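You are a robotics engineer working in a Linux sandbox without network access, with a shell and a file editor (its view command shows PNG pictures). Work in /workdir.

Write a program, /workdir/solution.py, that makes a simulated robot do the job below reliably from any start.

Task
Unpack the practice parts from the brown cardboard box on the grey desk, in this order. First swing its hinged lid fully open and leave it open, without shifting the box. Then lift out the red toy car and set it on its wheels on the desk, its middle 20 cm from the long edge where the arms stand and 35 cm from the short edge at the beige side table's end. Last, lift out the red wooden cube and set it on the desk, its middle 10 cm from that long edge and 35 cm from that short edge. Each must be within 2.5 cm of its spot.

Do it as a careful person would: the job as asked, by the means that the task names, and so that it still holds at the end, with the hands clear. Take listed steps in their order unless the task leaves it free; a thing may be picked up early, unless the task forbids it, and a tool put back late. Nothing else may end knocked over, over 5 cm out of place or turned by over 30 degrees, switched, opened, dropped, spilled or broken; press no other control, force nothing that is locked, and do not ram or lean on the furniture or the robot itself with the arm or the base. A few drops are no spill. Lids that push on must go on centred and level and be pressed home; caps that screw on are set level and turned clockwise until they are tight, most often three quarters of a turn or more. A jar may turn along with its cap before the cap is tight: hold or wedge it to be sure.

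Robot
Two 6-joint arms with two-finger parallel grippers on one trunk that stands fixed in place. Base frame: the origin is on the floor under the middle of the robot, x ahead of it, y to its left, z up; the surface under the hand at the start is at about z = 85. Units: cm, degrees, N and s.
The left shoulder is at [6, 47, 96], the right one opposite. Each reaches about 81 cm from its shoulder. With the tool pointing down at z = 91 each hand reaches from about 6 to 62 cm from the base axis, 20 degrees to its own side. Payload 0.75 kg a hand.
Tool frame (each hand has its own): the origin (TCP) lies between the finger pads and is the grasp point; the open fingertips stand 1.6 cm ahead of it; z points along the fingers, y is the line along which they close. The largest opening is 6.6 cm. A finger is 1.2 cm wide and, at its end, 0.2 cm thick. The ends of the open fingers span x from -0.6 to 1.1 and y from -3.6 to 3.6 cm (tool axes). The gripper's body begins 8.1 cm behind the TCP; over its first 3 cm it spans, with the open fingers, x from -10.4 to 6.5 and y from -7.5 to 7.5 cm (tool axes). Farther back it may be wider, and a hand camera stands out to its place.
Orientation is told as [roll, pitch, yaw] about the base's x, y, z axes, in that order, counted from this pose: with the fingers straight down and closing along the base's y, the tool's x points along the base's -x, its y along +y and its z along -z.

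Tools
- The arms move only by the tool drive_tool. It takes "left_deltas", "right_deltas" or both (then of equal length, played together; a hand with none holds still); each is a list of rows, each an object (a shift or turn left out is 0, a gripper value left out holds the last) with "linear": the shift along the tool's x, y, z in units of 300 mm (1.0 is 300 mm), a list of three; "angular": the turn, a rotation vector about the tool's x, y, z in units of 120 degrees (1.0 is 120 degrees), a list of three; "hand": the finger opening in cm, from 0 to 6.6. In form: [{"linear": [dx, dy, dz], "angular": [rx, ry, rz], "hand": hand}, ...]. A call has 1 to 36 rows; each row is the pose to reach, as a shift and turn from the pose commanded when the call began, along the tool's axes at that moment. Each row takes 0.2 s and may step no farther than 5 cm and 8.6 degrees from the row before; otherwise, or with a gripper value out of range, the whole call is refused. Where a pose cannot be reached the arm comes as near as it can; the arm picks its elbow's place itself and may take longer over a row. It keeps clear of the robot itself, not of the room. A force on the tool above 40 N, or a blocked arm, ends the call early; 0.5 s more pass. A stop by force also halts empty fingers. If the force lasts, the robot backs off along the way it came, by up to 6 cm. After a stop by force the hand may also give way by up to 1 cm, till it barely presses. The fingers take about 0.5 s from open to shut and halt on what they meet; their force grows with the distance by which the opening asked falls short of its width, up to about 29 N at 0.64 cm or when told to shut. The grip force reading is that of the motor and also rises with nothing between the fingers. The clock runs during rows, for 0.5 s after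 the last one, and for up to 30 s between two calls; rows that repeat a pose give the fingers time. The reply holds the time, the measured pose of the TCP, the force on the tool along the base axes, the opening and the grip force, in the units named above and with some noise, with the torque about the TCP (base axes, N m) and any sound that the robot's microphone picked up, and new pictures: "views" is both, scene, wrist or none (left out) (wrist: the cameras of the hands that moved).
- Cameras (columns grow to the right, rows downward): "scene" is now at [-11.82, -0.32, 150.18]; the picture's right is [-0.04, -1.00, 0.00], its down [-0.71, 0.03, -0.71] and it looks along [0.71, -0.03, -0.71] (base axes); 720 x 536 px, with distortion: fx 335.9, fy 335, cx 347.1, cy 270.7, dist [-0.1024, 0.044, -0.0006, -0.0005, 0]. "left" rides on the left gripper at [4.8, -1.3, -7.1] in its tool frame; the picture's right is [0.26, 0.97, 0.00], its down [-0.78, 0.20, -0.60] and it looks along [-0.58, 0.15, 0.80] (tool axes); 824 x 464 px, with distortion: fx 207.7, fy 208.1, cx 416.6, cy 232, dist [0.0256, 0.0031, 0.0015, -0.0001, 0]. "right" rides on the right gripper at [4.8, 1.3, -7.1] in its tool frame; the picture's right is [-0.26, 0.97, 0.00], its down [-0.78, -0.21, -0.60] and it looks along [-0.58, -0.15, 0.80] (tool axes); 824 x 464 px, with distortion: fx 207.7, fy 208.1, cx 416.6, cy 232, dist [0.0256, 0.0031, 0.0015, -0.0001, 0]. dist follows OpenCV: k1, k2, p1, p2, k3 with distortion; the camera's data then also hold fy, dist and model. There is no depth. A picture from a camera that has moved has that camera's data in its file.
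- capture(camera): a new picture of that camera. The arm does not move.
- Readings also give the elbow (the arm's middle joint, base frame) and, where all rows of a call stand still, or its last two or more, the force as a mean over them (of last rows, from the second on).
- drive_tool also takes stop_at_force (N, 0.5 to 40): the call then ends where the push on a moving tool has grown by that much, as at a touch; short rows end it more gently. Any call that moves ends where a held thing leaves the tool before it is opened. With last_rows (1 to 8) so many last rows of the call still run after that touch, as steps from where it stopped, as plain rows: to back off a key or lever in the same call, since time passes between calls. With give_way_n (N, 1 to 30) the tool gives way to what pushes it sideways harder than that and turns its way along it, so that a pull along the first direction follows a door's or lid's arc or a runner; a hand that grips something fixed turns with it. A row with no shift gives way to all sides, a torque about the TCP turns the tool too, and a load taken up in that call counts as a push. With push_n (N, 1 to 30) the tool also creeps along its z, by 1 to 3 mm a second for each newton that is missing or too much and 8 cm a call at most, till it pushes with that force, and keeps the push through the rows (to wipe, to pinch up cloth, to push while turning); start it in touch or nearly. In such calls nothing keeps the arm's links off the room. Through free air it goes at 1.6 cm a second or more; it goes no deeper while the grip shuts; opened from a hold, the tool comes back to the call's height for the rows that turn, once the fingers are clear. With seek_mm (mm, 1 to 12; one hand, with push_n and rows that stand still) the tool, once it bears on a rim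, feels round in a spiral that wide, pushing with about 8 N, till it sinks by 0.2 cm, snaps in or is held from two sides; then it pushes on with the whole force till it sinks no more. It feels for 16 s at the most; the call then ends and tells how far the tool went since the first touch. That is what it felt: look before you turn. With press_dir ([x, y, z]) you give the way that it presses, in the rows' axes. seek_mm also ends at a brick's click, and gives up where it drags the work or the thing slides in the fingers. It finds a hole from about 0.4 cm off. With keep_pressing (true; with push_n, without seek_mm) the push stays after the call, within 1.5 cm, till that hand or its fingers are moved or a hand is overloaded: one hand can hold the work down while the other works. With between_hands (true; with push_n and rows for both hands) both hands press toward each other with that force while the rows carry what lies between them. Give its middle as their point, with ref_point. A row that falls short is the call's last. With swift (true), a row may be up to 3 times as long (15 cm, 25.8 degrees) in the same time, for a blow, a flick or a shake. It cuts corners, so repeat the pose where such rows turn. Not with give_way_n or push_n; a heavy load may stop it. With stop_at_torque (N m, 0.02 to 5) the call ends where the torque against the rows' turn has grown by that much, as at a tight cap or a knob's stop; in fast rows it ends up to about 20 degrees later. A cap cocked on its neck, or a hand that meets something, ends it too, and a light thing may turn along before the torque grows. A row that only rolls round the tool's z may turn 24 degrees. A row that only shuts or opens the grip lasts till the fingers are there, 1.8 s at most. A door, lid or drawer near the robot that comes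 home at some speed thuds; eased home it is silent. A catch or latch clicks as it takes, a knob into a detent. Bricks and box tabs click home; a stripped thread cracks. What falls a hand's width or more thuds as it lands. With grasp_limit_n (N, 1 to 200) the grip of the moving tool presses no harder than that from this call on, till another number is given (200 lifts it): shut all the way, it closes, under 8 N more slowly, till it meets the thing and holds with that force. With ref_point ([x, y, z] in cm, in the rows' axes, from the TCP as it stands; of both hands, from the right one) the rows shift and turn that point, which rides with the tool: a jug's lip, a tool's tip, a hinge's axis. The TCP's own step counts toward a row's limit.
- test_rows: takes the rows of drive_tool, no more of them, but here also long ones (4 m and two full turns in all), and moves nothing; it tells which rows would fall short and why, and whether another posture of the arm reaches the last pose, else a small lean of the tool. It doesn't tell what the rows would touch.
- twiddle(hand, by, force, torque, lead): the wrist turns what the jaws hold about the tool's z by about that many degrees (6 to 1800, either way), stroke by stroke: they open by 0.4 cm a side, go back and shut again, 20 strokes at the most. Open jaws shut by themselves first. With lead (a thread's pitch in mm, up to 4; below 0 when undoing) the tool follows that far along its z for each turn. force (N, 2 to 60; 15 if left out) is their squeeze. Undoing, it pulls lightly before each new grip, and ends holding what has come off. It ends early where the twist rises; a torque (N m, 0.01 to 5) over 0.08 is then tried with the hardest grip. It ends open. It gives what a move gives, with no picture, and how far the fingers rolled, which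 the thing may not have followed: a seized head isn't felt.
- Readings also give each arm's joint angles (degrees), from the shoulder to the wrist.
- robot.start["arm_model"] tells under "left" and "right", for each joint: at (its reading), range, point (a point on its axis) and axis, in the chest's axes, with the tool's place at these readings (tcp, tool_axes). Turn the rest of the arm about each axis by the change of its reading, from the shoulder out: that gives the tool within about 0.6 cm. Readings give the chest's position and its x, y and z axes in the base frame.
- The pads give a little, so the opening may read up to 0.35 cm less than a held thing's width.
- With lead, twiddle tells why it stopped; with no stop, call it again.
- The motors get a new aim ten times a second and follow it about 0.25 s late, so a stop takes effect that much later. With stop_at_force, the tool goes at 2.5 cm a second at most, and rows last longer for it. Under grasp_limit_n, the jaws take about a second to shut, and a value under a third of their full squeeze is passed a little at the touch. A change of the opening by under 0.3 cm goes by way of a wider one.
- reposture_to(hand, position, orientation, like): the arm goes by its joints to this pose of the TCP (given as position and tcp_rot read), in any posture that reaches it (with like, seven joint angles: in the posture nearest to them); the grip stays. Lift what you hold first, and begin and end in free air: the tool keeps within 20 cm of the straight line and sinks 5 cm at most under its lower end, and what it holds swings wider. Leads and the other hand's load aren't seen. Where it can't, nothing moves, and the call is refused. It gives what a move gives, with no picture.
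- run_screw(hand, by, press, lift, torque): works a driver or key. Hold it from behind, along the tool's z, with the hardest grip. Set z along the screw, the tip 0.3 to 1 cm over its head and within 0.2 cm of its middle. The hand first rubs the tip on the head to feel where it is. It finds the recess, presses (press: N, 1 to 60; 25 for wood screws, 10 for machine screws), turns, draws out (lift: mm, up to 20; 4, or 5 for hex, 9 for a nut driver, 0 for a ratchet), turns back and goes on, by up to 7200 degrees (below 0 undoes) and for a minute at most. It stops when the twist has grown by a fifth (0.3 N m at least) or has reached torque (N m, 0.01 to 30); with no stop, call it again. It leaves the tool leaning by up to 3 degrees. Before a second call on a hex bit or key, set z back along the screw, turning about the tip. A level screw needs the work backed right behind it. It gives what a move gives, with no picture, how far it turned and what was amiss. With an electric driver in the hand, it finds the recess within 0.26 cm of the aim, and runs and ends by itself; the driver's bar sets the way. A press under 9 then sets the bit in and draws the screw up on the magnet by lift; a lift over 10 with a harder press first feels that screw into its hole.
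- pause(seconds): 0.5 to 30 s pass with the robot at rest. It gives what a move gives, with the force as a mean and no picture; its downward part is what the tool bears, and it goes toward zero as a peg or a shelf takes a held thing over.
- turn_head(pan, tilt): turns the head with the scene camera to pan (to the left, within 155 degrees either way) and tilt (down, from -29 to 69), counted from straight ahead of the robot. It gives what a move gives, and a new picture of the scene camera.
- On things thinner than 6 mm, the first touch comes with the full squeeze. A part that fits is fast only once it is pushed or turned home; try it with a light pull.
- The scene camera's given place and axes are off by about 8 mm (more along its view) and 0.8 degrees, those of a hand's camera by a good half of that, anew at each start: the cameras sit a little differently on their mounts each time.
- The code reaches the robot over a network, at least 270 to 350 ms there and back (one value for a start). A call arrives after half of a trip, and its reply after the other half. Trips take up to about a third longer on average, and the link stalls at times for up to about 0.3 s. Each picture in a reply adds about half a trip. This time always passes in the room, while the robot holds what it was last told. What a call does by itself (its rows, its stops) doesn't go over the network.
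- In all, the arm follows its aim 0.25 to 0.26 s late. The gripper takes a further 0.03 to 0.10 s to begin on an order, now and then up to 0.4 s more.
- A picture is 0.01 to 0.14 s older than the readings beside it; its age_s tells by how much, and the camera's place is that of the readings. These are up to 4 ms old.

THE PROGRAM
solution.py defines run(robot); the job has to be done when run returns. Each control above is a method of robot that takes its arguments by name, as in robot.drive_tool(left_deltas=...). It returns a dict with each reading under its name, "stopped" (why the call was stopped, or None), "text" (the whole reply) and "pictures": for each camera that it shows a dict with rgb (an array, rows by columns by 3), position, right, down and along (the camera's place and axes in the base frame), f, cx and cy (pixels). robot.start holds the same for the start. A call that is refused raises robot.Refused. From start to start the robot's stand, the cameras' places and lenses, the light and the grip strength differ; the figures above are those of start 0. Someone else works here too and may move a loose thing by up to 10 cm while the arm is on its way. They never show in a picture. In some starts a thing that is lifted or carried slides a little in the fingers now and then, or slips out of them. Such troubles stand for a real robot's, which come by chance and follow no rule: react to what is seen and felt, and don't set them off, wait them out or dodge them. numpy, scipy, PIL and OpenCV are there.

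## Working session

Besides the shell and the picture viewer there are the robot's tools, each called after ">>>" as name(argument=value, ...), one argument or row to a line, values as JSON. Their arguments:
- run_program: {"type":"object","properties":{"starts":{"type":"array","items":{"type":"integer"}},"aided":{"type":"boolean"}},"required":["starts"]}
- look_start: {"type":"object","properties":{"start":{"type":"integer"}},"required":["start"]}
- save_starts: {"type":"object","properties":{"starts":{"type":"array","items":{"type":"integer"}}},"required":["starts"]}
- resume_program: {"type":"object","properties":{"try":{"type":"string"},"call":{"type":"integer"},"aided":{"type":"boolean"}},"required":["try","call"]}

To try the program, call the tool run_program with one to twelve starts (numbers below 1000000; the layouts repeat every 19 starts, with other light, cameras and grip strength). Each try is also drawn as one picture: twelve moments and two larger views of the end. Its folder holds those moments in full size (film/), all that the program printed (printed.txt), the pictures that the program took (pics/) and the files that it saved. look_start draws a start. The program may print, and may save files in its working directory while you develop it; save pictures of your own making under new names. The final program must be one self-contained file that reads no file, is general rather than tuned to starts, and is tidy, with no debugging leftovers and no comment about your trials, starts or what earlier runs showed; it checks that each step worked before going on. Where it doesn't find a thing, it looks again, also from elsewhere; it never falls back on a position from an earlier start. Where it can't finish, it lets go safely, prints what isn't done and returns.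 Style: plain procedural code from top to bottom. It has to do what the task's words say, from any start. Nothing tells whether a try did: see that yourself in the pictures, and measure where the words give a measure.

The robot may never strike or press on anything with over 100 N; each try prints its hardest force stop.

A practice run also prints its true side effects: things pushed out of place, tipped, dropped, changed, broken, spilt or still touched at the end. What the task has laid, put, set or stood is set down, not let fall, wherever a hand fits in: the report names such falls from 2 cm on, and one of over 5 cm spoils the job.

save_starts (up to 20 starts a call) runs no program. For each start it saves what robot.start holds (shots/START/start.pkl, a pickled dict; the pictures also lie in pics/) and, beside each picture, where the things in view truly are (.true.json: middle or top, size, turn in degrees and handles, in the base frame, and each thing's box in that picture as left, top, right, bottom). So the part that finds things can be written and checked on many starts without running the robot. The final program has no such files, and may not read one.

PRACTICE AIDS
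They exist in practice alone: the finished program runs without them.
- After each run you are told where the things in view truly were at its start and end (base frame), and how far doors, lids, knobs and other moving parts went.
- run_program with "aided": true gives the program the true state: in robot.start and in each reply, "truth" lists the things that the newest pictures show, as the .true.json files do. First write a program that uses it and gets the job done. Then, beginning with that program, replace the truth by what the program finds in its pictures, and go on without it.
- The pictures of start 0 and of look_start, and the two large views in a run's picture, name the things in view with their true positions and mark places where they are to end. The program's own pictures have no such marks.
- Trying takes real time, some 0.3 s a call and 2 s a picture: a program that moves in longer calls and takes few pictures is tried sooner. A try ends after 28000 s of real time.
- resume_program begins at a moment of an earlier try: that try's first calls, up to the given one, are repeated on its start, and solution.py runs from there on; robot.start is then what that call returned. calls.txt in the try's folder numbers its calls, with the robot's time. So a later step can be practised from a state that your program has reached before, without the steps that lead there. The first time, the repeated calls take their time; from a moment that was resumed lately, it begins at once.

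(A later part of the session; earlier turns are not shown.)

```bash
cd /workdir/dev && cat > lg.sh <<'E'
#!/bin/bash
# compact view of a try's log: lg.sh RUN [width]
sed -E 's/^drive //; s/^hand_look *//; s/array//g; s/np.float64//g; s/  */ /g; s/\[ /[/g; s/, /,/g; s/ w6\.6[0-9]*//; s/\] \[[-0-9.,]*\] F/] F/' /workdir/runs/$1/out.txt | awk '/^box/{printf " %s",$0; next}{printf "\n%s",$0}' | sed -E 's/tw\[[^]]*\] //g' | cut -c1-${2:-190}; echo
E
./lg.sh 014_start2 200 | sed -n '2,34p' | sed -E 's/ car\[.*B\[/ B[/'
```

```text
find_box_and_spots [34.39 14.04 83.71 -1.16 0. ] {'car': ([39.48,-10.84,83.71]),'cube': ([29.48,-10.68,83.71])}
#0 t5.4 r n12 [28.23,-37.95,107.84] F[11.9,4.3,7.6] L-0.0 B[35.5,15.0]/-90.0
#1 t10.0 l n19 [24.42,13.83,101.25] F[1.5,-1.0,6.0] L-0.0 B[35.5,15.0]/-90.0 box[34.5 13.44 84.4 -0.26 0.33] sh0.99 tip[-5.49 0.75 13.21] box[33.8 14.12 83.45 -0.78 6.16] sh1.00 tip[-5.01 0.02 14.2 ]
#2 t13.2 l n5 [25.29,13.98,93.19] F[-1.1,-2.3,7.0] L-0.0 B[35.5,15.0]/-90.0 box[34.63 13.75 83.31 -0.68 4.39] sh0.97 tip[-4.75 0.47 6.23]
#3 t15.7 l n5 [27.73,13.83,89.06] F[-2.8,7.9,4.4] L-0.0 B[35.5,15.0]/-90.0 box[35.04 13.37 83.43 -0.49 4.19] sh0.89 tip[-2.77 0.78 1.99]
#4 t18.2 l n5 [28.92,13.79,88.35] F[-9.4,13.5,10.1] w6.55 L-0.0 B[35.5,15.0]/-90.0 box[34.98 13.5 83.65 -0.48 4.15] sh0.91 tip[-1.48 0.62 1.05]
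#5 t20.6 l n5 [29.56,13.38,88.29] F[-21.8,12.2,19.9] w6.47 L-0.0 B[35.5,15.0]/-90.0 box[34.92 13.75 83.73 -0.54 4.08] sh0.94 tip[-0.77 -0.07 0.91]
#6 t29.1 l n24 [27.75,40.2,107.65] F[-9.2,2.0,-9.1] L-0.0 B[36.2,14.9]/-89.0
#7 t30.1 r n1 [28.03,-38.19,107.74] F[0.7,0.6,0.8] L-0.0 B[36.2,14.9]/-89.0
track_box [35.05 13.95 83.71 -0.63 0. ]
#8 t34.7 l n17 [25.2,14.01,100.5] F[1.5,13.7,-3.3] L-0.0 B[36.2,14.9]/-89.0 box[35.14 13.09 84.3 0.62 0.43] sh1.00 tip[-5.4 1.53 12.58] box[34.46 13.82 83.41 0.02 5.87] sh1.00 tip[-4.95 0.73 13.52]
#9 t37.7 l n4 [26.67,12.23,94.46] F[-1.7,-2.4,6.1] L-0.0 B[36.2,14.9]/-89.0 box[35.19 13.9 84.37 -0.06 0.93] sh0.95 tip[-3.92 -1.31 6.44]
#10 t40.3 l n5 [28.19,13.46,90.42] F[-0.1,-3.0,6.8] L-0.0 B[36.2,14.9]/-89.0 box[35.15 14.62 84.55 -0.26 1.03] sh0.95 tip[-2.34 -0.85 2.22]
#11 t42.5 l n4 [29.26,13.45,89.3] F[-1.7,-4.1,6.1] L-0.0 B[36.2,14.9]/-89.0 box[35.14 14.81 84.48 -0.34 0.98] sh0.93 tip[-1.29 -1.05 1.17]
#12 t44.9 l n5 [30.16,13.86,88.41] F[-3.6,9.1,4.1] L-0.0 B[36.2,14.9]/-89.0 box[35.17 14.86 84.5 -0.22 0.85] sh0.95 tip[-0.42 -0.64 0.26]
#13 t47.0 l n3 [30.35,13.79,88.36] F[-9.7,10.5,5.6] w6.55 L-0.0 B[36.2,14.9]/-89.0 box[35.15 15.04 84.54 -0.27 0.8 ] sh0.96 tip[-0.19 -0.87 0.17]
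#14 t48.8 l n2 [30.43,13.77,88.37] F[-8.2,4.6,-1.0] w6.58 L-0.0 B[36.2,14.9]/-89.0
#15 t50.2 l n3 [30.97,14.05,88.78] F[0.1,1.7,-10.2] L-0.0 B[36.6,15.0]/-90.0
#16 t51.8 l n4 [30.73,13.9,90.51] F[1.3,1.5,-10.6] L6.8 B[36.7,15.0]/-90.0
#17 t53.2 l n3 [30.53,13.74,91.6] F[1.9,0.9,-11.0] L12.0 B[36.7,15.0]/-90.0
#18 t54.6 l n3 [30.38,13.76,92.72] F[0.4,1.6,-11.1] L17.4 B[36.7,15.0]/-90.0
#19 t56.1 l n3 [30.48,13.72,93.73] F[0.4,0.7,-10.9] L22.3 B[36.7,15.0]/-90.0
#20 t57.7 l n4 [31.09,13.81,95.0] F[-1.1,0.4,-10.2] L29.7 B[36.8,15.0]/-90.0 box[36.19 13.5 84.21 -0.49 31.76] sh0.97 tip[-0.48 0.68 7.14] box[3
#21 t62.0 l n6 [33.73,13.28,96.91] F[-2.2,0.2,-8.8] L44.6 B[37.0,15.0]/-90.0 box[36.35 13.24 84.47 -0.33 45.46] sh1.00 tip[1.96 0.38 8.79] box[3
#22 t68.8 l n22 [48.0,12.81,100.78] F[-12.3,14.0,-3.5] L124.1 B[36.9,15.0]/-90.0 box[37.01 12.71 84.29 -0.62 124. ] sh0.98 tip[14.79 0.48 13.06] box[37.47 12.38 84. -0.67 12
#23 t72.2 l n7 [51.2,11.76,97.26] F[-15.0,15.3,-3.8] L150.0 B[37.0,15.0]/-90.0
#24 t73.6 l n3 [51.59,11.89,96.56] F[-13.1,11.3,0.5] w6.58 L150.0 B[37.1,15.0]/-90.0
#25 t75.4 l n5 [49.68,11.92,97.39] F[16.8,-15.9,-0.4] L150.0 B[36.8,15.0]/-90.0 box[37.88 11.52 83.69 -0.42 147.32] sh0.70 tip[15.4 0.92 10.37]
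#26 t80.5 l n18 [28.06,40.26,108.26] F[12.8,-3.5,6.5] L150.0 B[36.8,15.0]/-90.0
#27 t81.5 r n1 [28.02,-38.2,107.74] F[0.2,-0.5,-0.2] L150.0 B[36.8,15.0]/-90.0
track_box [35.82 14.08 83.71 -1.06 150. ]
find_things car[35.24 7.74 85.49] inbox[-0.46 -6.35 1.78] yaw83 up1.0 cube[35.97 20.99 86.11] inbox[0.02 6.91 2.4 ] yaw-1 up1.0
plan_move {'cost': (3.49),'hand': 'left','opening': (4.1),'width': (2.9),'grasp': (([35.3,7.9,87.7]),([-0.07,-0.57,-0.82]),([0.99,-0.11,-0. ])),'place': (([39.4,-10.7,87.3]),([0.46,-0.34,-0.82]),([0.6
```

```bash
cd /workdir/dev && ./lg.sh 014_start2 330 | sed -n '35,200p' | sed -E 's/ L150.0//; s/ F\[[^]]*\]//; s/B\[[^]]*\]\/[-0-9.]*//; s/: \(/:(/g' | awk 'NR<=27 || (NR>=52 && NR<=66)' | cut -c1-235
```

```text
#28 t87.5 l n16 [35.24,11.49,97.73] car[36.8,9.0,87.0]/-90.0/0 cube[36.8,22.0,87.4]/-90.0/0  box[36.84 14. 85.16 0.55 150. ] sh0.86 tip[0.21 -2.65 10.99]
find_things car[36.99 8.5 86.92] inbox[0.09 -5.51 1.76] yaw91 up1.0 box[36.84 14.01 85.16 0.55 150. ] sh0.87 tip[0.21 -2.65 10.99]
plan_move {'cost':(3.73),'hand': 'left','opening':(4.1),'width':(2.9),'grasp':(([37. ,8.4,87.4]),([0.01,-0.5 ,-0.87]),([1. ,0.01,-0. ])),'place':(([41.2,-10.3,87. ]),([0.44,-0.24,-0.87]),([0.49,0.87,0. ]))}
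#29 t92.3 l n4 [37.07,9.97,94.08] w4.09 car[36.8,9.0,87.0]/-90.0/0 cube[36.8,22.0,87.4]/-90.0/0  box[36.7 14.39 85.18 0.71 150. ] sh0.98 tip[2.18 -4.93 7.33]
#30 t94.8 l n4 [37.31,9.48,92.39] w4.09 car[36.8,9.0,87.0]/-90.0/0 cube[36.8,22.0,87.4]/-90.0/0  box[36.75 14.62 85.23 0.86 150. ] sh1.00 tip[2.42 -5.67 5.46]
#31 t97.6 l n5 [36.92,9.03,89.42] w4.09 car[36.8,9.0,87.0]/-90.0/0 cube[36.8,22.0,87.4]/-90.0/0  box[36.81 14.84 85.24 0.91 150. ] sh0.88 tip[1.91 -6.32 2.56]
#32 t99.9 l n3 [36.81,8.8,88.15] w4.09 car[36.8,9.0,87.0]/-90.0/0 cube[36.8,22.0,87.4]/-90.0/0 
#33 t101.1 l n2 [36.86,8.68,87.43] w4.09 car[36.8,9.0,87.0]/-90.0/0 cube[36.8,22.0,87.4]/-90.0/0 
#34 t102.7 l n3 [36.88,8.63,87.41] w2.81 car[36.9,8.9,87.0]/-90.0/0 cube[36.8,22.0,87.4]/-90.0/0 
#35 t104.9 l n7 [36.42,10.53,91.26] w2.81 car[36.5,10.9,90.8]/-90.0/3 cube[36.7,22.1,87.4]/-90.0/0 
#36 t106.3 l n3 [36.74,10.43,93.58] w2.81 car[36.8,10.8,93.0]/-90.0/0 cube[36.7,22.1,87.4]/-90.0/0 
#37 t109.5 l n12 [39.88,-9.46,95.39] w2.81 car[40.6,-8.8,94.9]/-28.0/3 cube[36.7,22.1,87.4]/-90.0/0 
#38 t111.6 l n6 [40.95,-10.3,90.07] w2.81 car[41.6,-9.6,89.5]/-28.0/4 cube[36.7,22.1,87.4]/-90.0/0 
#39 t113.0 l n3 [41.16,-10.58,89.22] w2.81 car[41.8,-9.8,88.7]/-27.0/3 cube[36.7,22.1,87.4]/-90.0/0 
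#40 t114.0 l n1 [41.18,-10.52,88.76] w2.81 car[41.8,-9.8,88.2]/-28.0/3 cube[36.7,22.1,87.4]/-90.0/0 
#41 t115.0 l n1 [41.15,-10.53,88.1] w2.81 car[41.8,-9.8,87.6]/-28.0/3 cube[36.7,22.1,87.4]/-90.0/0 
#42 t116.0 l n1 [41.19,-10.63,88.08] w2.81 car[41.9,-9.9,87.6]/-28.0/3 cube[36.7,22.1,87.4]/-90.0/0 
#43 t117.0 l n1 [41.21,-10.61,87.77] w2.81 car[41.9,-9.9,87.3]/-28.0/3 cube[36.7,22.1,87.4]/-90.0/0 
#44 t118.1 l n1 [41.2,-10.56,87.33] w2.81 car[41.9,-9.9,86.8]/-28.0/3 cube[36.7,22.1,87.4]/-90.0/0 
#45 t119.2 l n1 [41.33,-10.64,87.15] w2.81 car[42.0,-9.9,86.6]/-28.0/3 cube[36.7,22.1,87.4]/-90.0/0 
#46 t120.2 l n1 [41.38,-10.67,87.14] w2.81 car[42.0,-9.9,86.6]/-28.0/3 cube[36.7,22.1,87.4]/-90.0/0 
#47 t121.2 l n1 [41.26,-10.58,87.14] w2.81 car[41.9,-9.9,86.6]/-27.0/3 cube[36.7,22.1,87.4]/-90.0/0 
#48 t122.8 l n3 [41.4,-10.46,87.17] w4.06 car[42.0,-9.8,86.6]/-27.0/0 cube[36.7,22.1,87.4]/-90.0/0 
#49 t124.9 l n24 [38.73,-8.91,100.62] w4.12 car[42.0,-9.8,86.6]/-27.0/0 cube[36.7,22.1,87.4]/-90.0/0 
#50 t125.8 r n1 [28.02,-38.2,107.74] car[42.0,-9.8,86.6]/-27.0/0 cube[36.7,22.1,87.4]/-90.0/0 
track_box [35.76 13.91 83.71 -1.62 1.36]
find_things 
#71 t194.8 r n13 [33.82,-10.27,104.96] car[42.0,-9.8,86.6]/-27.0/0 cube[37.3,21.9,87.4]/-88.0/0  box[37.75 15.01 84.48 2.38 150. ] sh0.85
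find_things car[42.71 -9.81 85.86] inbox[3.93 -25. 1.38] yaw152 up1.0
#72 t199.2 r n10 [28.31,-37.59,107.51] car[42.0,-9.8,86.6]/-27.0/0 cube[37.3,21.9,87.4]/-88.0/0 
plan_move {'cost':(0.43),'hand': 'left','opening':(6.5),'width':(4.0),'grasp':(([36.3,20.8,88.1]),([0.42,0.01,-0.91]),([-0.03,1. ,0. ])),'place':(([29.5,-10.7,87.7]),([0.22,-0.36,-0.91]),([0.85,0.53,0. ]))}
#73 t203.5 l n10 [33.79,21.03,98.46] car[42.0,-9.8,86.6]/-27.0/0 cube[37.3,21.9,87.4]/-88.0/0  box[37.13 14.21 85.17 1.13 150. ] sh0.92 tip[2.41 3.67 11.46]
find_things cube[37.08 21.22 87.57] inbox[0.08 7.01 2.4 ] yaw2 up1.0 box[37.12 14.23 85.16 1.12 150. ] sh0.91 tip[2.42 3.66 11.46]
plan_move {'cost':(0.26),'hand': 'left','opening':(6.5),'width':(4.0),'grasp':(([37. ,21.2,88.3]),([0.42,0.02,-0.91]),([-0.04,1. ,0. ])),'place':(([30.2,-10.2,87.9]),([0.22,-0.36,-0.91]),([0.85,0.53,0. ]))}
#74 t208.4 l n4 [35.75,20.65,95.41] car[42.0,-9.8,86.6]/-27.0/0 cube[37.3,21.9,87.4]/-88.0/0  box[37.04 14.29 85.12 1.12 150. ] sh0.83 tip[4.48 3.09 8.63]
#75 t210.8 l n4 [36.03,21.3,92.8] car[42.0,-9.8,86.6]/-27.0/0 cube[37.3,21.9,87.4]/-88.0/0  box[37.16 14.1 85.22 1.41 150. ] sh0.86 tip[4.56 3.89 5.97]
#76 t213.5 l n5 [36.55,21.14,90.37] car[42.0,-9.8,86.6]/-27.0/0 cube[37.3,21.9,87.4]/-88.0/0  box[37.24 13.89 85.33 1.94 150. ] sh0.84 tip[4.97 3.95 3.39]
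#77 t215.9 l n3 [36.91,21.14,88.94] car[42.0,-9.8,86.6]/-27.0/0 cube[37.3,21.9,87.4]/-88.0/0 
#78 t217.2 l n2 [37.28,21.02,88.4] car[42.0,-9.8,86.6]/-27.0/0 cube[37.3,21.9,87.4]/-88.0/0 
#79 t218.8 l n3 [37.3,21.12,88.31] w3.89 car[42.0,-9.8,86.6]/-27.0/0 cube[37.4,21.9,87.4]/-88.0/0 
#80 t221.0 l n7 [35.66,21.6,92.67] w3.89 car[42.0,-9.8,86.6]/-27.0/0 cube[35.7,22.4,91.7]/-88.0/3 
#81 t222.2 l n2 [35.82,21.34,94.55] w3.89 car[42.0,-9.8,86.6]/-27.0/0 cube[35.8,22.1,93.6]/-88.0/0 
```

```bash
cd /workdir && wc -l src/*.py && cat src/1_head.py src/2_see.py
```

```text
  191 src/1_head.py
  275 src/2_see.py
   89 src/3_things.py
  182 src/4_move.py
  106 src/5_lid.py
   94 src/6_plan.py
  146 src/7_carry.py
   53 src/8_run.py
 1136 total
"""Open the cardboard box, then set its toy car and its cube on their spots on the desk.

Units are cm and degrees, in the base frame unless said otherwise.
A block is (middle, axes as columns, half sizes).
A box pose is [x, y, z of the desk, yaw, lid angle]; the box's own x points to its hinge.
A thing's pose is (middle, axes as columns); its own x is its length and its own z is up.
"""
import itertools

import cv2
import numpy as np
from scipy.optimize import least_squares
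from scipy.spatial.transform import Rotation

HANDS = ("left", "right")
UP = np.array([0.0, 0.0, 1.0])
TOOL_DOWN = np.diag([-1.0, 1.0, -1.0])
SIGNS = np.array(list(itertools.product((-1.0, 1.0), repeat=3)))
DESK_Z = 85.0
PARK = {"left": np.array([28.0, 40.0, 108.0]), "right": np.array([28.0, -38.0, 108.0])}
HEAD_POSES = ((-8, 52), (-22, 46), (10, 56), (-8, 38))
LOOKOUTS = (("left", -1, 4, 18), ("right", -3, -24, 20), ("left", -6, 20, 20))

# The arms: shoulder to wrist when stretched and at most in use, and wrist to TCP.
ARM_LENGTH, MOST_SPAN, HAND_LENGTH = 60.6, 59.3, 20.0
MOST_ROLL = 162.0

# The job: each spot is given from the desk's near long edge and from its right short edge.
SPOTS = {"car": (20.0, 35.0), "cube": (10.0, 35.0)}
TOLERANCE = 2.5
CLOSE_ENOUGH = 1.4
ATTEMPTS = 8

# The box: outer sizes, and the lid with the flap that hangs in front of the front wall.
BOX_DEPTH, BOX_LENGTH, BOX_HEIGHT = 10.4, 29.6, 4.5
CARD, BOX_FLOOR = 0.3, 0.4
HINGE = np.array([5.2, 0.0, 4.65])
LID_DEPTH, FLAP_DROP, LID_OPEN = 10.8, 3.65, 150.0

# The things: half sizes, middles and half sizes of their red parts, and how much of that looks red.
HALF = {"car": np.array([4.35, 1.45, 1.38]), "cube": np.array([2.0, 2.0, 2.0])}
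SHAPE = {"car": [([0, 0, -0.3], [4.28, 1.42, 0.55]), ([-0.68, 0, 0.86], [1.2, 1.2, 0.5])],
         "cube": [([0, 0, 0], [1.95, 1.95, 1.95])]}
FILL = {"car": 0.65, "cube": 0.9}
WAYS = np.array([[np.cos(a), np.sin(a)] for a in np.radians(np.arange(0, 360, 15))])

# The gripper, in tool axes; a finger's y counts outward from its pad.
OPEN = 6.6
FINGER_OUTLINE = np.array([[1.16, 0.93, -0.09], [0.85, 0.04, 1.65],
                           [-0.15, 0.01, 1.56], [-1.27, 0.32, -1.59]])
FINGER_SECTIONS = np.array([  # z, least x, greatest x, inner y, outer y
    [-7.2, -2.6, 2.3, 0.7, 2.6], [-5.0, -2.9, 2.7, 0.6, 2.6], [-3.0, -1.9, 2.2, 0.4, 2.35],
    [-1.5, -1.3, 1.45, 0.3, 1.75], [1.6, -0.2, 0.9, 0.0, 0.2]])
HAND_BODY = [  # middle and half sizes of the rail, the camera, the bracket and the wrist
    ([-0.3, 0, -8.6], [2.7, 7.5, 1.2]), ([5.4, 0, -7.9], [1.0, 2.2, 1.0]),
    ([-6.6, 0, -12.0], [3.8, 2.4, 2.2]), ([0, 0, -15.0], [3.5, 3.5, 5.0])]
PAD = np.array([0.3, 0.0, 0.7])

# Heights of the fingertips over the floor when gripping, each with its cost, and the lift.
TIP_GAPS = {"car": ((0.45, 0.0),), "cube": ((0.9, 0.0), (1.5, 0.5))}
LIFT = 6.2

# The hook: the left hand with one finger above the other, and that lower finger's tip.
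HOOK_LEVEL = np.array([[0.0, 0.0, 1.0], [1.0, 0.0, 0.0], [0.0, 1.0, 0.0]])
HOOK_TIP = np.array([0.35, -3.3, 1.68])
HOOK_PATH = np.array([  # lid angle; the tip's place out from the hinge and under the lid; pitch
    [0, 10.4, 4.25, 37], [1, 10.23, 3.93, 37], [3.5, 10.08, 3.87, 37], [8.5, 9.94, 3.86, 37],
    [14, 9.87, 3.75, 37], [19.5, 9.8, 3.63, 37], [25, 9.69, 3.47, 37], [32, 9.53, 3.42, 37],
    [45, 9.0, 3.3, 37], [60, 8.5, 2.5, 37], [75, 8.5, 1.5, 37], [90, 8.5, 0.5, 37],
    [105, 8.5, 0.3, 40], [135, 8.5, 0.3, 50], [143, 8.5, 0.3, 55]])
FLAP_CLEAR = 32


class Setback(Exception):
    """An attempt went wrong; the hand backs off and the step begins again with a new look."""


class GiveUp(Exception):
    """A step cannot be done."""


# ---------------------------------------------------------------- geometry

def unit(v):
    return v / np.maximum(np.linalg.norm(v, axis=-1, keepdims=True), 1e-9)


def turn(vector):
    return Rotation.from_rotvec(np.array(vector, float), degrees=True).as_matrix()


def turn_vector(matrix):
    return Rotation.from_matrix(matrix).as_rotvec(degrees=True)


def heading(v):
    return np.degrees(np.arctan2(v[1], v[0]))


def wrap(angle):
    return (angle + 180.0) % 360.0 - 180.0


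def box_point(box, point):
    return box[:3] + turn(UP * box[3]) @ point


def in_box_axes(box, point):
    return (point - box[:3]) @ turn(UP * box[3])


def is_in_box(box, point):
    return np.all(np.abs(in_box_axes(box, point)[:2]) < [BOX_DEPTH / 2, BOX_LENGTH / 2])


def floor_under(box, point):
    return box[2] + BOX_FLOOR * is_in_box(box, point)


def lid_point(angle, out, under):
    """A point in the box's axes, so far out from the hinge and so far under the lid."""
    return HINGE + turn([0, angle, 0]) @ [-out, 0, -under]


def box_blocks(box):
    """The floor, the four walls, the lid and its flap."""
    d, l, h, c = BOX_DEPTH / 2, BOX_LENGTH / 2, BOX_HEIGHT / 2, CARD / 2
    level, swung = np.eye(3), turn([0, box[4], 0])
    parts = [([0, 0, BOX_FLOOR / 2], level, [d - c, l - c, BOX_FLOOR / 2])]
    for side in (-1, 1):
        parts.append(([side * (d - c), 0, h], level, [c, l, h]))
        parts.append(([0, side * (l - c), h], level, [d, c, h]))
    parts.append((lid_point(box[4], LID_DEPTH / 2, 0), swung, [LID_DEPTH / 2, l, c]))
    parts.append((lid_point(box[4], LID_DEPTH - c, FLAP_DROP / 2), swung, [c, l, FLAP_DROP / 2]))
    frame = turn(UP * box[3])
    return [(box[:3] + frame @ at, frame @ axes, np.array(half)) for at, axes, half in parts]


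def edge_samples(blocks, step):
    """Points along all edges of the blocks, and the edges' directions there."""
    points, directions = [], []
    for middle, axes, half in blocks:
        for k in range(3):
            count = max(1, round(2 * half[k] / step))
            along = ((np.arange(count) + 0.5) / count * 2 - 1) * half[k]
            local = np.repeat(SIGNS[SIGNS[:, k] > 0] * half, count, axis=0)
            local[:, k] = np.tile(along, 4)
            points.append(middle + local @ axes.T)
            directions.append(np.tile(axes[:, k], (len(local), 1)))
    return np.vstack(points), np.vstack(directions)


def frame_points(parts, step):
    """The corners of upright blocks, each a middle and half sizes, and points on their edges."""
    blocks = [(np.array(middle), np.eye(3), np.array(half)) for middle, half in parts]
    return np.vstack([edge_samples(blocks, step)[0]]
                     + [middle + SIGNS * half for middle, _, half in blocks])


def rays_hit(origin, rays, blocks, length=np.inf):
    hit = np.zeros(len(rays), bool)
    for middle, axes, half in blocks:
        start, way = (origin - middle) @ axes, rays @ axes + 1e-12
        a, b = (-half - start) / way, (half - start) / way
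        hit |= np.minimum(a, b).max(1).clip(0) < np.maximum(a, b).min(1).clip(max=length)
    return hit


def distance_to(points, blocks):
    """The least distance from any of the points to any of the blocks; below 0 inside one."""
    least = np.inf
    for middle, axes, half in blocks:
        over = np.abs((points - middle) @ axes) - half
        gap = np.linalg.norm(np.maximum(over, 0), axis=1) + np.minimum(over.max(1), 0)
        least = min(least, gap.min())
    return least


def finger_blocks(opening, margin=0.0):
    """Both fingers as stacks of thin slices, in tool axes."""
    blocks = []
    for z in np.arange(1.4, -7.2, -0.4):
        x0, x1, y0, y1 = (np.interp(z, FINGER_SECTIONS[:, 0], column)
                          for column in FINGER_SECTIONS.T[1:])
        half = np.array([(x1 - x0) / 2, (y1 - y0) / 2, 0.2]) + margin
        for side in (-1, 1):
            middle = np.array([(x0 + x1) / 2, side * (opening + y0 + y1) / 2, z])
            blocks.append((middle, np.eye(3), half))
    return blocks


# ---------------------------------------------------------------- cameras

def tool_pose(reading, hand):
    turned = Rotation.from_euler("xyz", reading[hand + "_tcp_rot"], degrees=True).as_matrix()
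    return np.array(reading[hand + "_position"], float), turned @ TOOL_DOWN


def make_view(reading, camera, mount=None, tint=(1, 1, 1)):
    """A picture without its colour cast, and its camera's pose, placed by the mount if known."""
    picture = reading["pictures"][camera]
    lens = np.array([[picture["f"], 0, picture["cx"]],
                     [0, picture.get("fy", picture["f"]), picture["cy"]], [0, 0, 1]])
    view = {"rgb": cv2.GaussianBlur(np.float32(picture["rgb"] / np.array(tint)), (0, 0), 0.8),
            "lens": lens,
            "dist": np.array(picture.get("dist", np.zeros(5)), float),
            "place": np.array(picture["position"], float),
            "axes": np.column_stack([picture["right"], picture["down"], picture["along"]]),
            "pivot": np.array(picture["position"], float), "fingers": []}
    if camera in HANDS:
        tcp, tool = tool_pose(reading, camera)
        opening = reading[camera + "_gripper_width"]
        view.update(pivot=tcp, tool=tool, opening=opening)
        view["fingers"] = [(tcp + tool @ middle, tool, half)
                           for middle, _, half in finger_blocks(opening, 0.15)]
        if mount is not None:
            view.update(place=tcp + tool @ mount[0], axes=tool @ mount[1])
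    return view


def to_camera(view, points):
    return (points - view["place"]) @ view["axes"]


def to_pixels(view, points):
    """Pixels of points in the camera's axes; far outside the picture if not in front of it."""
    ahead = np.linalg.norm(points[:, :2], axis=1) < 3 * points[:, 2]
    safe = np.where(ahead[:, None], points, UP)
    pixels = cv2.projectPoints(safe, np.zeros(3), np.zeros(3), view["lens"], view["dist"])[0]
    return np.where(ahead[:, None], pixels[:, 0], -1000.0)


def to_rays(view, pixels):
    """Unit rays, in the camera's axes, through the pixels."""
    flat = cv2.undistortPoints(np.float64(pixels).reshape(-1, 1, 2), view["lens"], view["dist"])
    return unit(np.column_stack([flat[:, 0], np.ones(len(flat))]))


def on_level(view, pixels, z):
    rays = to_rays(view, pixels) @ view["axes"].T
    return view["place"] + rays * ((z - view["place"][2]) / np.minimum(rays[:, 2:], -1e-3))


def in_picture(view, pixels, border=3):
    size = np.array(view["rgb"].shape[1::-1])
    return np.all((pixels >= border) & (pixels < size - border), axis=-1)


def sample(image, pixels):
    maps = np.float32(pixels).reshape(len(pixels), -1, 2)
    values = cv2.remap(image, maps, None, cv2.INTER_LINEAR, borderMode=cv2.BORDER_REPLICATE)
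    return values.reshape(pixels.shape[:-1] + image.shape[2:])


def find_tint(view):
    """The camera's colour cast, from the brighter part of the grey desk before the robot."""
    x, y = np.meshgrid(np.linspace(28, 52, 25), np.linspace(-35, 35, 71))
    points = np.column_stack([x.ravel(), y.ravel(), np.full(x.size, DESK_Z)])
    pixels = to_pixels(view, to_camera(view, points))
    colours = sample(view["rgb"], pixels)[in_picture(view, pixels)]
    colours = colours[colours.min(1) > 0.4 * colours.max(initial=0)]
    if len(colours) < 40:
        return np.ones(3)
    shares = colours / colours.mean(1, keepdims=True)
    coolness = shares[:, 2] - shares[:, 0]
    return np.median(shares[coolness >= np.median(coolness)], axis=0)


def colour_maps(view):
    """How brown and how red each pixel is."""
    r, g, b = np.moveaxis(view["rgb"], 2, 0)
    warm = np.log((r + 8) / (b + 8))
    red = np.log((r + 12) * (b + 12) / (g + 12) ** 2)
    return {"card": r - b, "brown": (warm > 0.25) & (r > g), "warm": warm,
            "red": (red > 0.33) & (r > 1.5 * g) & (r > g + 18), "bright": (r + g + b) / 3}


def patches(mask, least):
    """The connected patches of a mask that have at least so many pixels."""
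    count, labels, stats, _ = cv2.connectedComponentsWithStats(np.uint8(mask))
    return [labels == k for k in range(1, count) if stats[k, cv2.CC_STAT_AREA] >= least]


def pixels_of(mask):
    return np.argwhere(mask)[:, ::-1].astype(float)


def fit_edges(view, passes, model, outline, start, prior, spread, bleed=0.0):
    """Fit the parameters of a model so that its outline lies on the picture's edges.

    model(x) gives edge points and edge directions in the camera's axes. outline(x) tells for
    each point on which side the outside lies (0: not on the outline) and gives a test for
    hidden rays. Each pass is an image that drops toward the outside, a reach in pixels and
    the least drop. Bleed is how far, in pixels, the bright outside eats into the outline.
    Returns the parameters and the share of the outline that was matched.
    """
    x, share, focal = np.array(start, float), 0.0, view["lens"][0, 0]
    for image, reach, least in passes:
        points, directions = model(x)
        sides, hidden = outline(x)
        rays = unit(points)
        outward = unit(np.cross(rays, directions)) * sides[:, None]
        pixels = to_pixels(view, rays)
        used = np.flatnonzero((sides != 0) & in_picture(view, pixels) & ~hidden(rays))
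        if len(used) < 12:
            return x, 0.0
        normals = unit(to_pixels(view, rays + 0.002 * outward)[used] - pixels[used])
        steps = np.arange(-reach - 1, reach + 1.1, 0.5)
        lines = pixels[used, None] + normals[:, None] * steps[:, None]
        values = sample(image, lines)
        drops = (values[:, :-4] - values[:, 4:]) * in_picture(view, lines[:, 2:-2])
        best = np.argmax(drops * (1 - 0.3 * np.abs(steps[2:-2]) / reach), axis=1)
        peak = drops[np.arange(len(used)), best]
        near = np.abs(np.arange(drops.shape[1]) - best[:, None]) <= 4
        weights = near * np.maximum(drops - peak[:, None] / 2, 0) + 1e-9
        offsets = weights @ steps[2:-2] / weights.sum(1) + bleed
        seen = to_rays(view, pixels[used] + normals * offsets[:, None])
        good = (peak > least) & ~hidden(seen)
        if good.sum() < 12:
            return x, 0.0
        seen, matched, scale = seen[good], used[good], max(0.5, reach / 6)

        def misses(y):
            points, directions = model(y)
            planes = unit(np.cross(points[matched], directions[matched]))
            return focal * np.sum(planes * seen, axis=1)

        def errors(y):
            miss = misses(y) / scale
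            return np.r_[0.5 * np.sign(miss) * np.sqrt(np.log1p(miss ** 2)), (y - prior) / spread]

        x = least_squares(errors, x, x_scale=spread, diff_step=None, max_nfev=25).x
        share = np.sum(np.abs(misses(x)) < 1.5) / len(used)
    return x, share


def find_mount(view):
    """Where a hand's camera truly sits in the tool's axes, from the open fingers that it sees."""
    place = (view["place"] - view["pivot"]) @ view["tool"]
    axes = view["tool"].T @ view["axes"]
    points, directions, sides = [], [], []
    for side in (-1, 1):
        corners = (FINGER_OUTLINE + [0, view["opening"] / 2, 0]) * [1, side, 1]
        for a, b in zip(corners, corners[1:]):
            count = round(np.linalg.norm(b - a) / 0.08)
            points += list(a + np.linspace(0.12, 0.88, count)[:, None] * (b - a))
            directions += [unit(b - a)] * count
            sides += [side] * count
    points, directions, sides = np.array(points), np.array(directions), np.array(sides)

    def model(x):
        turned = axes @ turn(x[3:])
        return (points - place - x[:3]) @ turned, directions @ turned

    def outline(x):
        return sides, lambda rays: np.zeros(len(rays), bool)

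    dark = -np.minimum(view["rgb"].max(2), 170)
    soft = cv2.GaussianBlur(dark, (0, 0), 2.5)

    def contrast(x):
        at, along = model(x)
        across = 0.025 * unit(np.cross(at, along)) * sides[:, None]
        return np.sum(sample(soft, to_pixels(view, unit(at) - across)[::4])
                      - sample(soft, to_pixels(view, unit(at) + across)[::4]))

    shifts = np.arange(-1.5, 1.6, 0.3)
    start = max((np.array([*shift, 0, 0, 0]) for shift in
                 itertools.product(shifts, shifts, (-1.0, -0.3, 0.3, 1.0))), key=contrast)
    passes = [(dark, reach, 15) for reach in (10, 6, 3, 3)]
    x, share = fit_edges(view, passes, model, outline, start, np.zeros(6),
                         np.array([0.5, 0.5, 0.5, 0.3, 0.3, 0.3]))
    return (place + x[:3], axes @ turn(x[3:])), share


def fit_box(view, guess, spread, twist=(0, 0, 0), twist_spread=0.01, reaches=(40, 20, 10)):
    """The box's pose, the twist by which the camera is off, and the share of matched outline."""
    maps = colour_maps(view)
    brown = cv2.morphologyEx(np.uint8(maps["brown"]), cv2.MORPH_OPEN, np.ones((3, 3)))
    brown = cv2.GaussianBlur(np.float32(brown), (0, 0), 1.0)

    def camera(x):
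        off = turn(x[5:])
        return view["pivot"] + off @ (view["place"] - view["pivot"]), off @ view["axes"]

    def model(x):
        place, axes = camera(x)
        points, directions = edge_samples(box_blocks(x[:5]), 0.6)
        return (points - place) @ axes, directions @ axes

    def outline(x):
        place, axes = camera(x)
        points, directions = model(x)
        across = 2e-4 * unit(np.cross(points, directions))
        back, forth = (rays_hit(place, (unit(points) + side * across) @ axes.T, box_blocks(x[:5]))
                       for side in (-1, 1))
        return back.astype(int) - forth, lambda rays: rays_hit(
            view["place"], rays @ view["axes"].T, view["fingers"])

    start = np.r_[guess, twist]
    passes = [(brown, reach, 0.3) for reach in reaches] + [(maps["card"], 3, 3)] * 2
    x, share = fit_edges(view, passes, model, outline, start, start,
                         np.r_[spread, np.full(3, twist_spread)], bleed=0.4)
    return x[:5], x[5:], share


def spot_box(view, level=None):
    """The shut box, from a brown patch of its size in the head's picture; None if not seen."""
    best, best_share = None, 0.75
    brown = colour_maps(view)["brown"]
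    for patch in patches(cv2.erode(np.uint8(brown), np.ones((3, 3))), 500):
        ground = on_level(view, pixels_of(patch), DESK_Z + 0.6 * BOX_HEIGHT)[:, :2]
        corners = cv2.boxPoints(cv2.minAreaRect(np.float32(ground)))
        short, long = sorted((corners[1] - corners[0], corners[2] - corners[1]), key=np.linalg.norm)
        if not (8 < np.linalg.norm(short) < 20 and 22 < np.linalg.norm(long) < 38):
            continue
        guess = np.r_[corners.mean(0), level or DESK_Z, heading(short * np.sign(short[0])), 0]
        box, _, share = fit_box(view, guess, [3, 3, 0.01 if level else 1.5, 5, 0.01],
                                reaches=(10, 6))
        if share > best_share:
            best, best_share = box, share
    return best


def find_spots(view, box):
    """Both spots and the near edge's heading, from the desk's edges in the head's picture."""
    step, maps = 0.25, colour_maps(view)
    x, y = np.meshgrid(np.arange(5, 75, step), np.arange(-85, 45, step), indexing="ij")
    ground = np.column_stack([x.ravel(), y.ravel(), np.full(x.size, box[2])])
    pixels = to_pixels(view, to_camera(view, ground)).reshape(*x.shape, 2)
    bright = sample(maps["bright"], pixels) * in_picture(view, pixels)
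    warm = sample(maps["warm"], pixels)
    around = (np.hypot(x - box[0], y - box[1]) < 30) & (np.abs(warm) < 0.1)
    if around.sum() < 2000:
        return None
    level = np.percentile(bright[around], 70)
    grey = cv2.erode(np.uint8((bright > 0.6 * level) & (warm < 0.14)), np.ones((3, 3)))
    desk = max(patches(grey, 1), key=lambda patch: np.sum(patch & around))
    desk = cv2.dilate(np.uint8(desk), np.ones((3, 3)))

    columns = np.flatnonzero(desk.any(0))
    rows = desk.argmax(0)[columns]
    near = np.column_stack([x[rows, columns] - step / 2, y[rows, columns]])
    on_line = np.zeros(len(near), bool)
    for a, b in itertools.combinations(near[::12], 2):
        way = unit(b - a)
        fits = np.abs((near - a) @ [way[1], -way[0]]) < 0.4
        on_line = fits if fits.sum() > on_line.sum() else on_line
    if on_line.sum() * step < 45:
        return None
    slope, offset = np.polyfit(near[on_line, 1], near[on_line, 0], 1)
    inward, leftward = unit(np.array([1, -slope])), unit(np.array([slope, 1]))

    rows = np.flatnonzero(desk.any(1))
    columns = desk.argmax(1)[rows]
    end = np.column_stack([x[rows, columns], y[rows, columns] - step / 2]) - [offset, 0]
    beyond = np.maximum(columns - 6, 0)
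    floor = (warm[rows, beyond] > 0.16) & (bright[rows, beyond] > 0.4 * level)
    ends = end[floor & (end @ inward > 1) & (end @ inward < 35)] @ leftward
    if len(ends) == 0 or np.sum(np.abs(ends - np.median(ends)) < 0.7) * step < 4:
        return None
    corner = np.array([offset, 0]) + np.median(ends) * leftward
    return {name: np.r_[corner + depth * inward + length * leftward, box[2]]
            for name, (depth, length) in SPOTS.items()}
```

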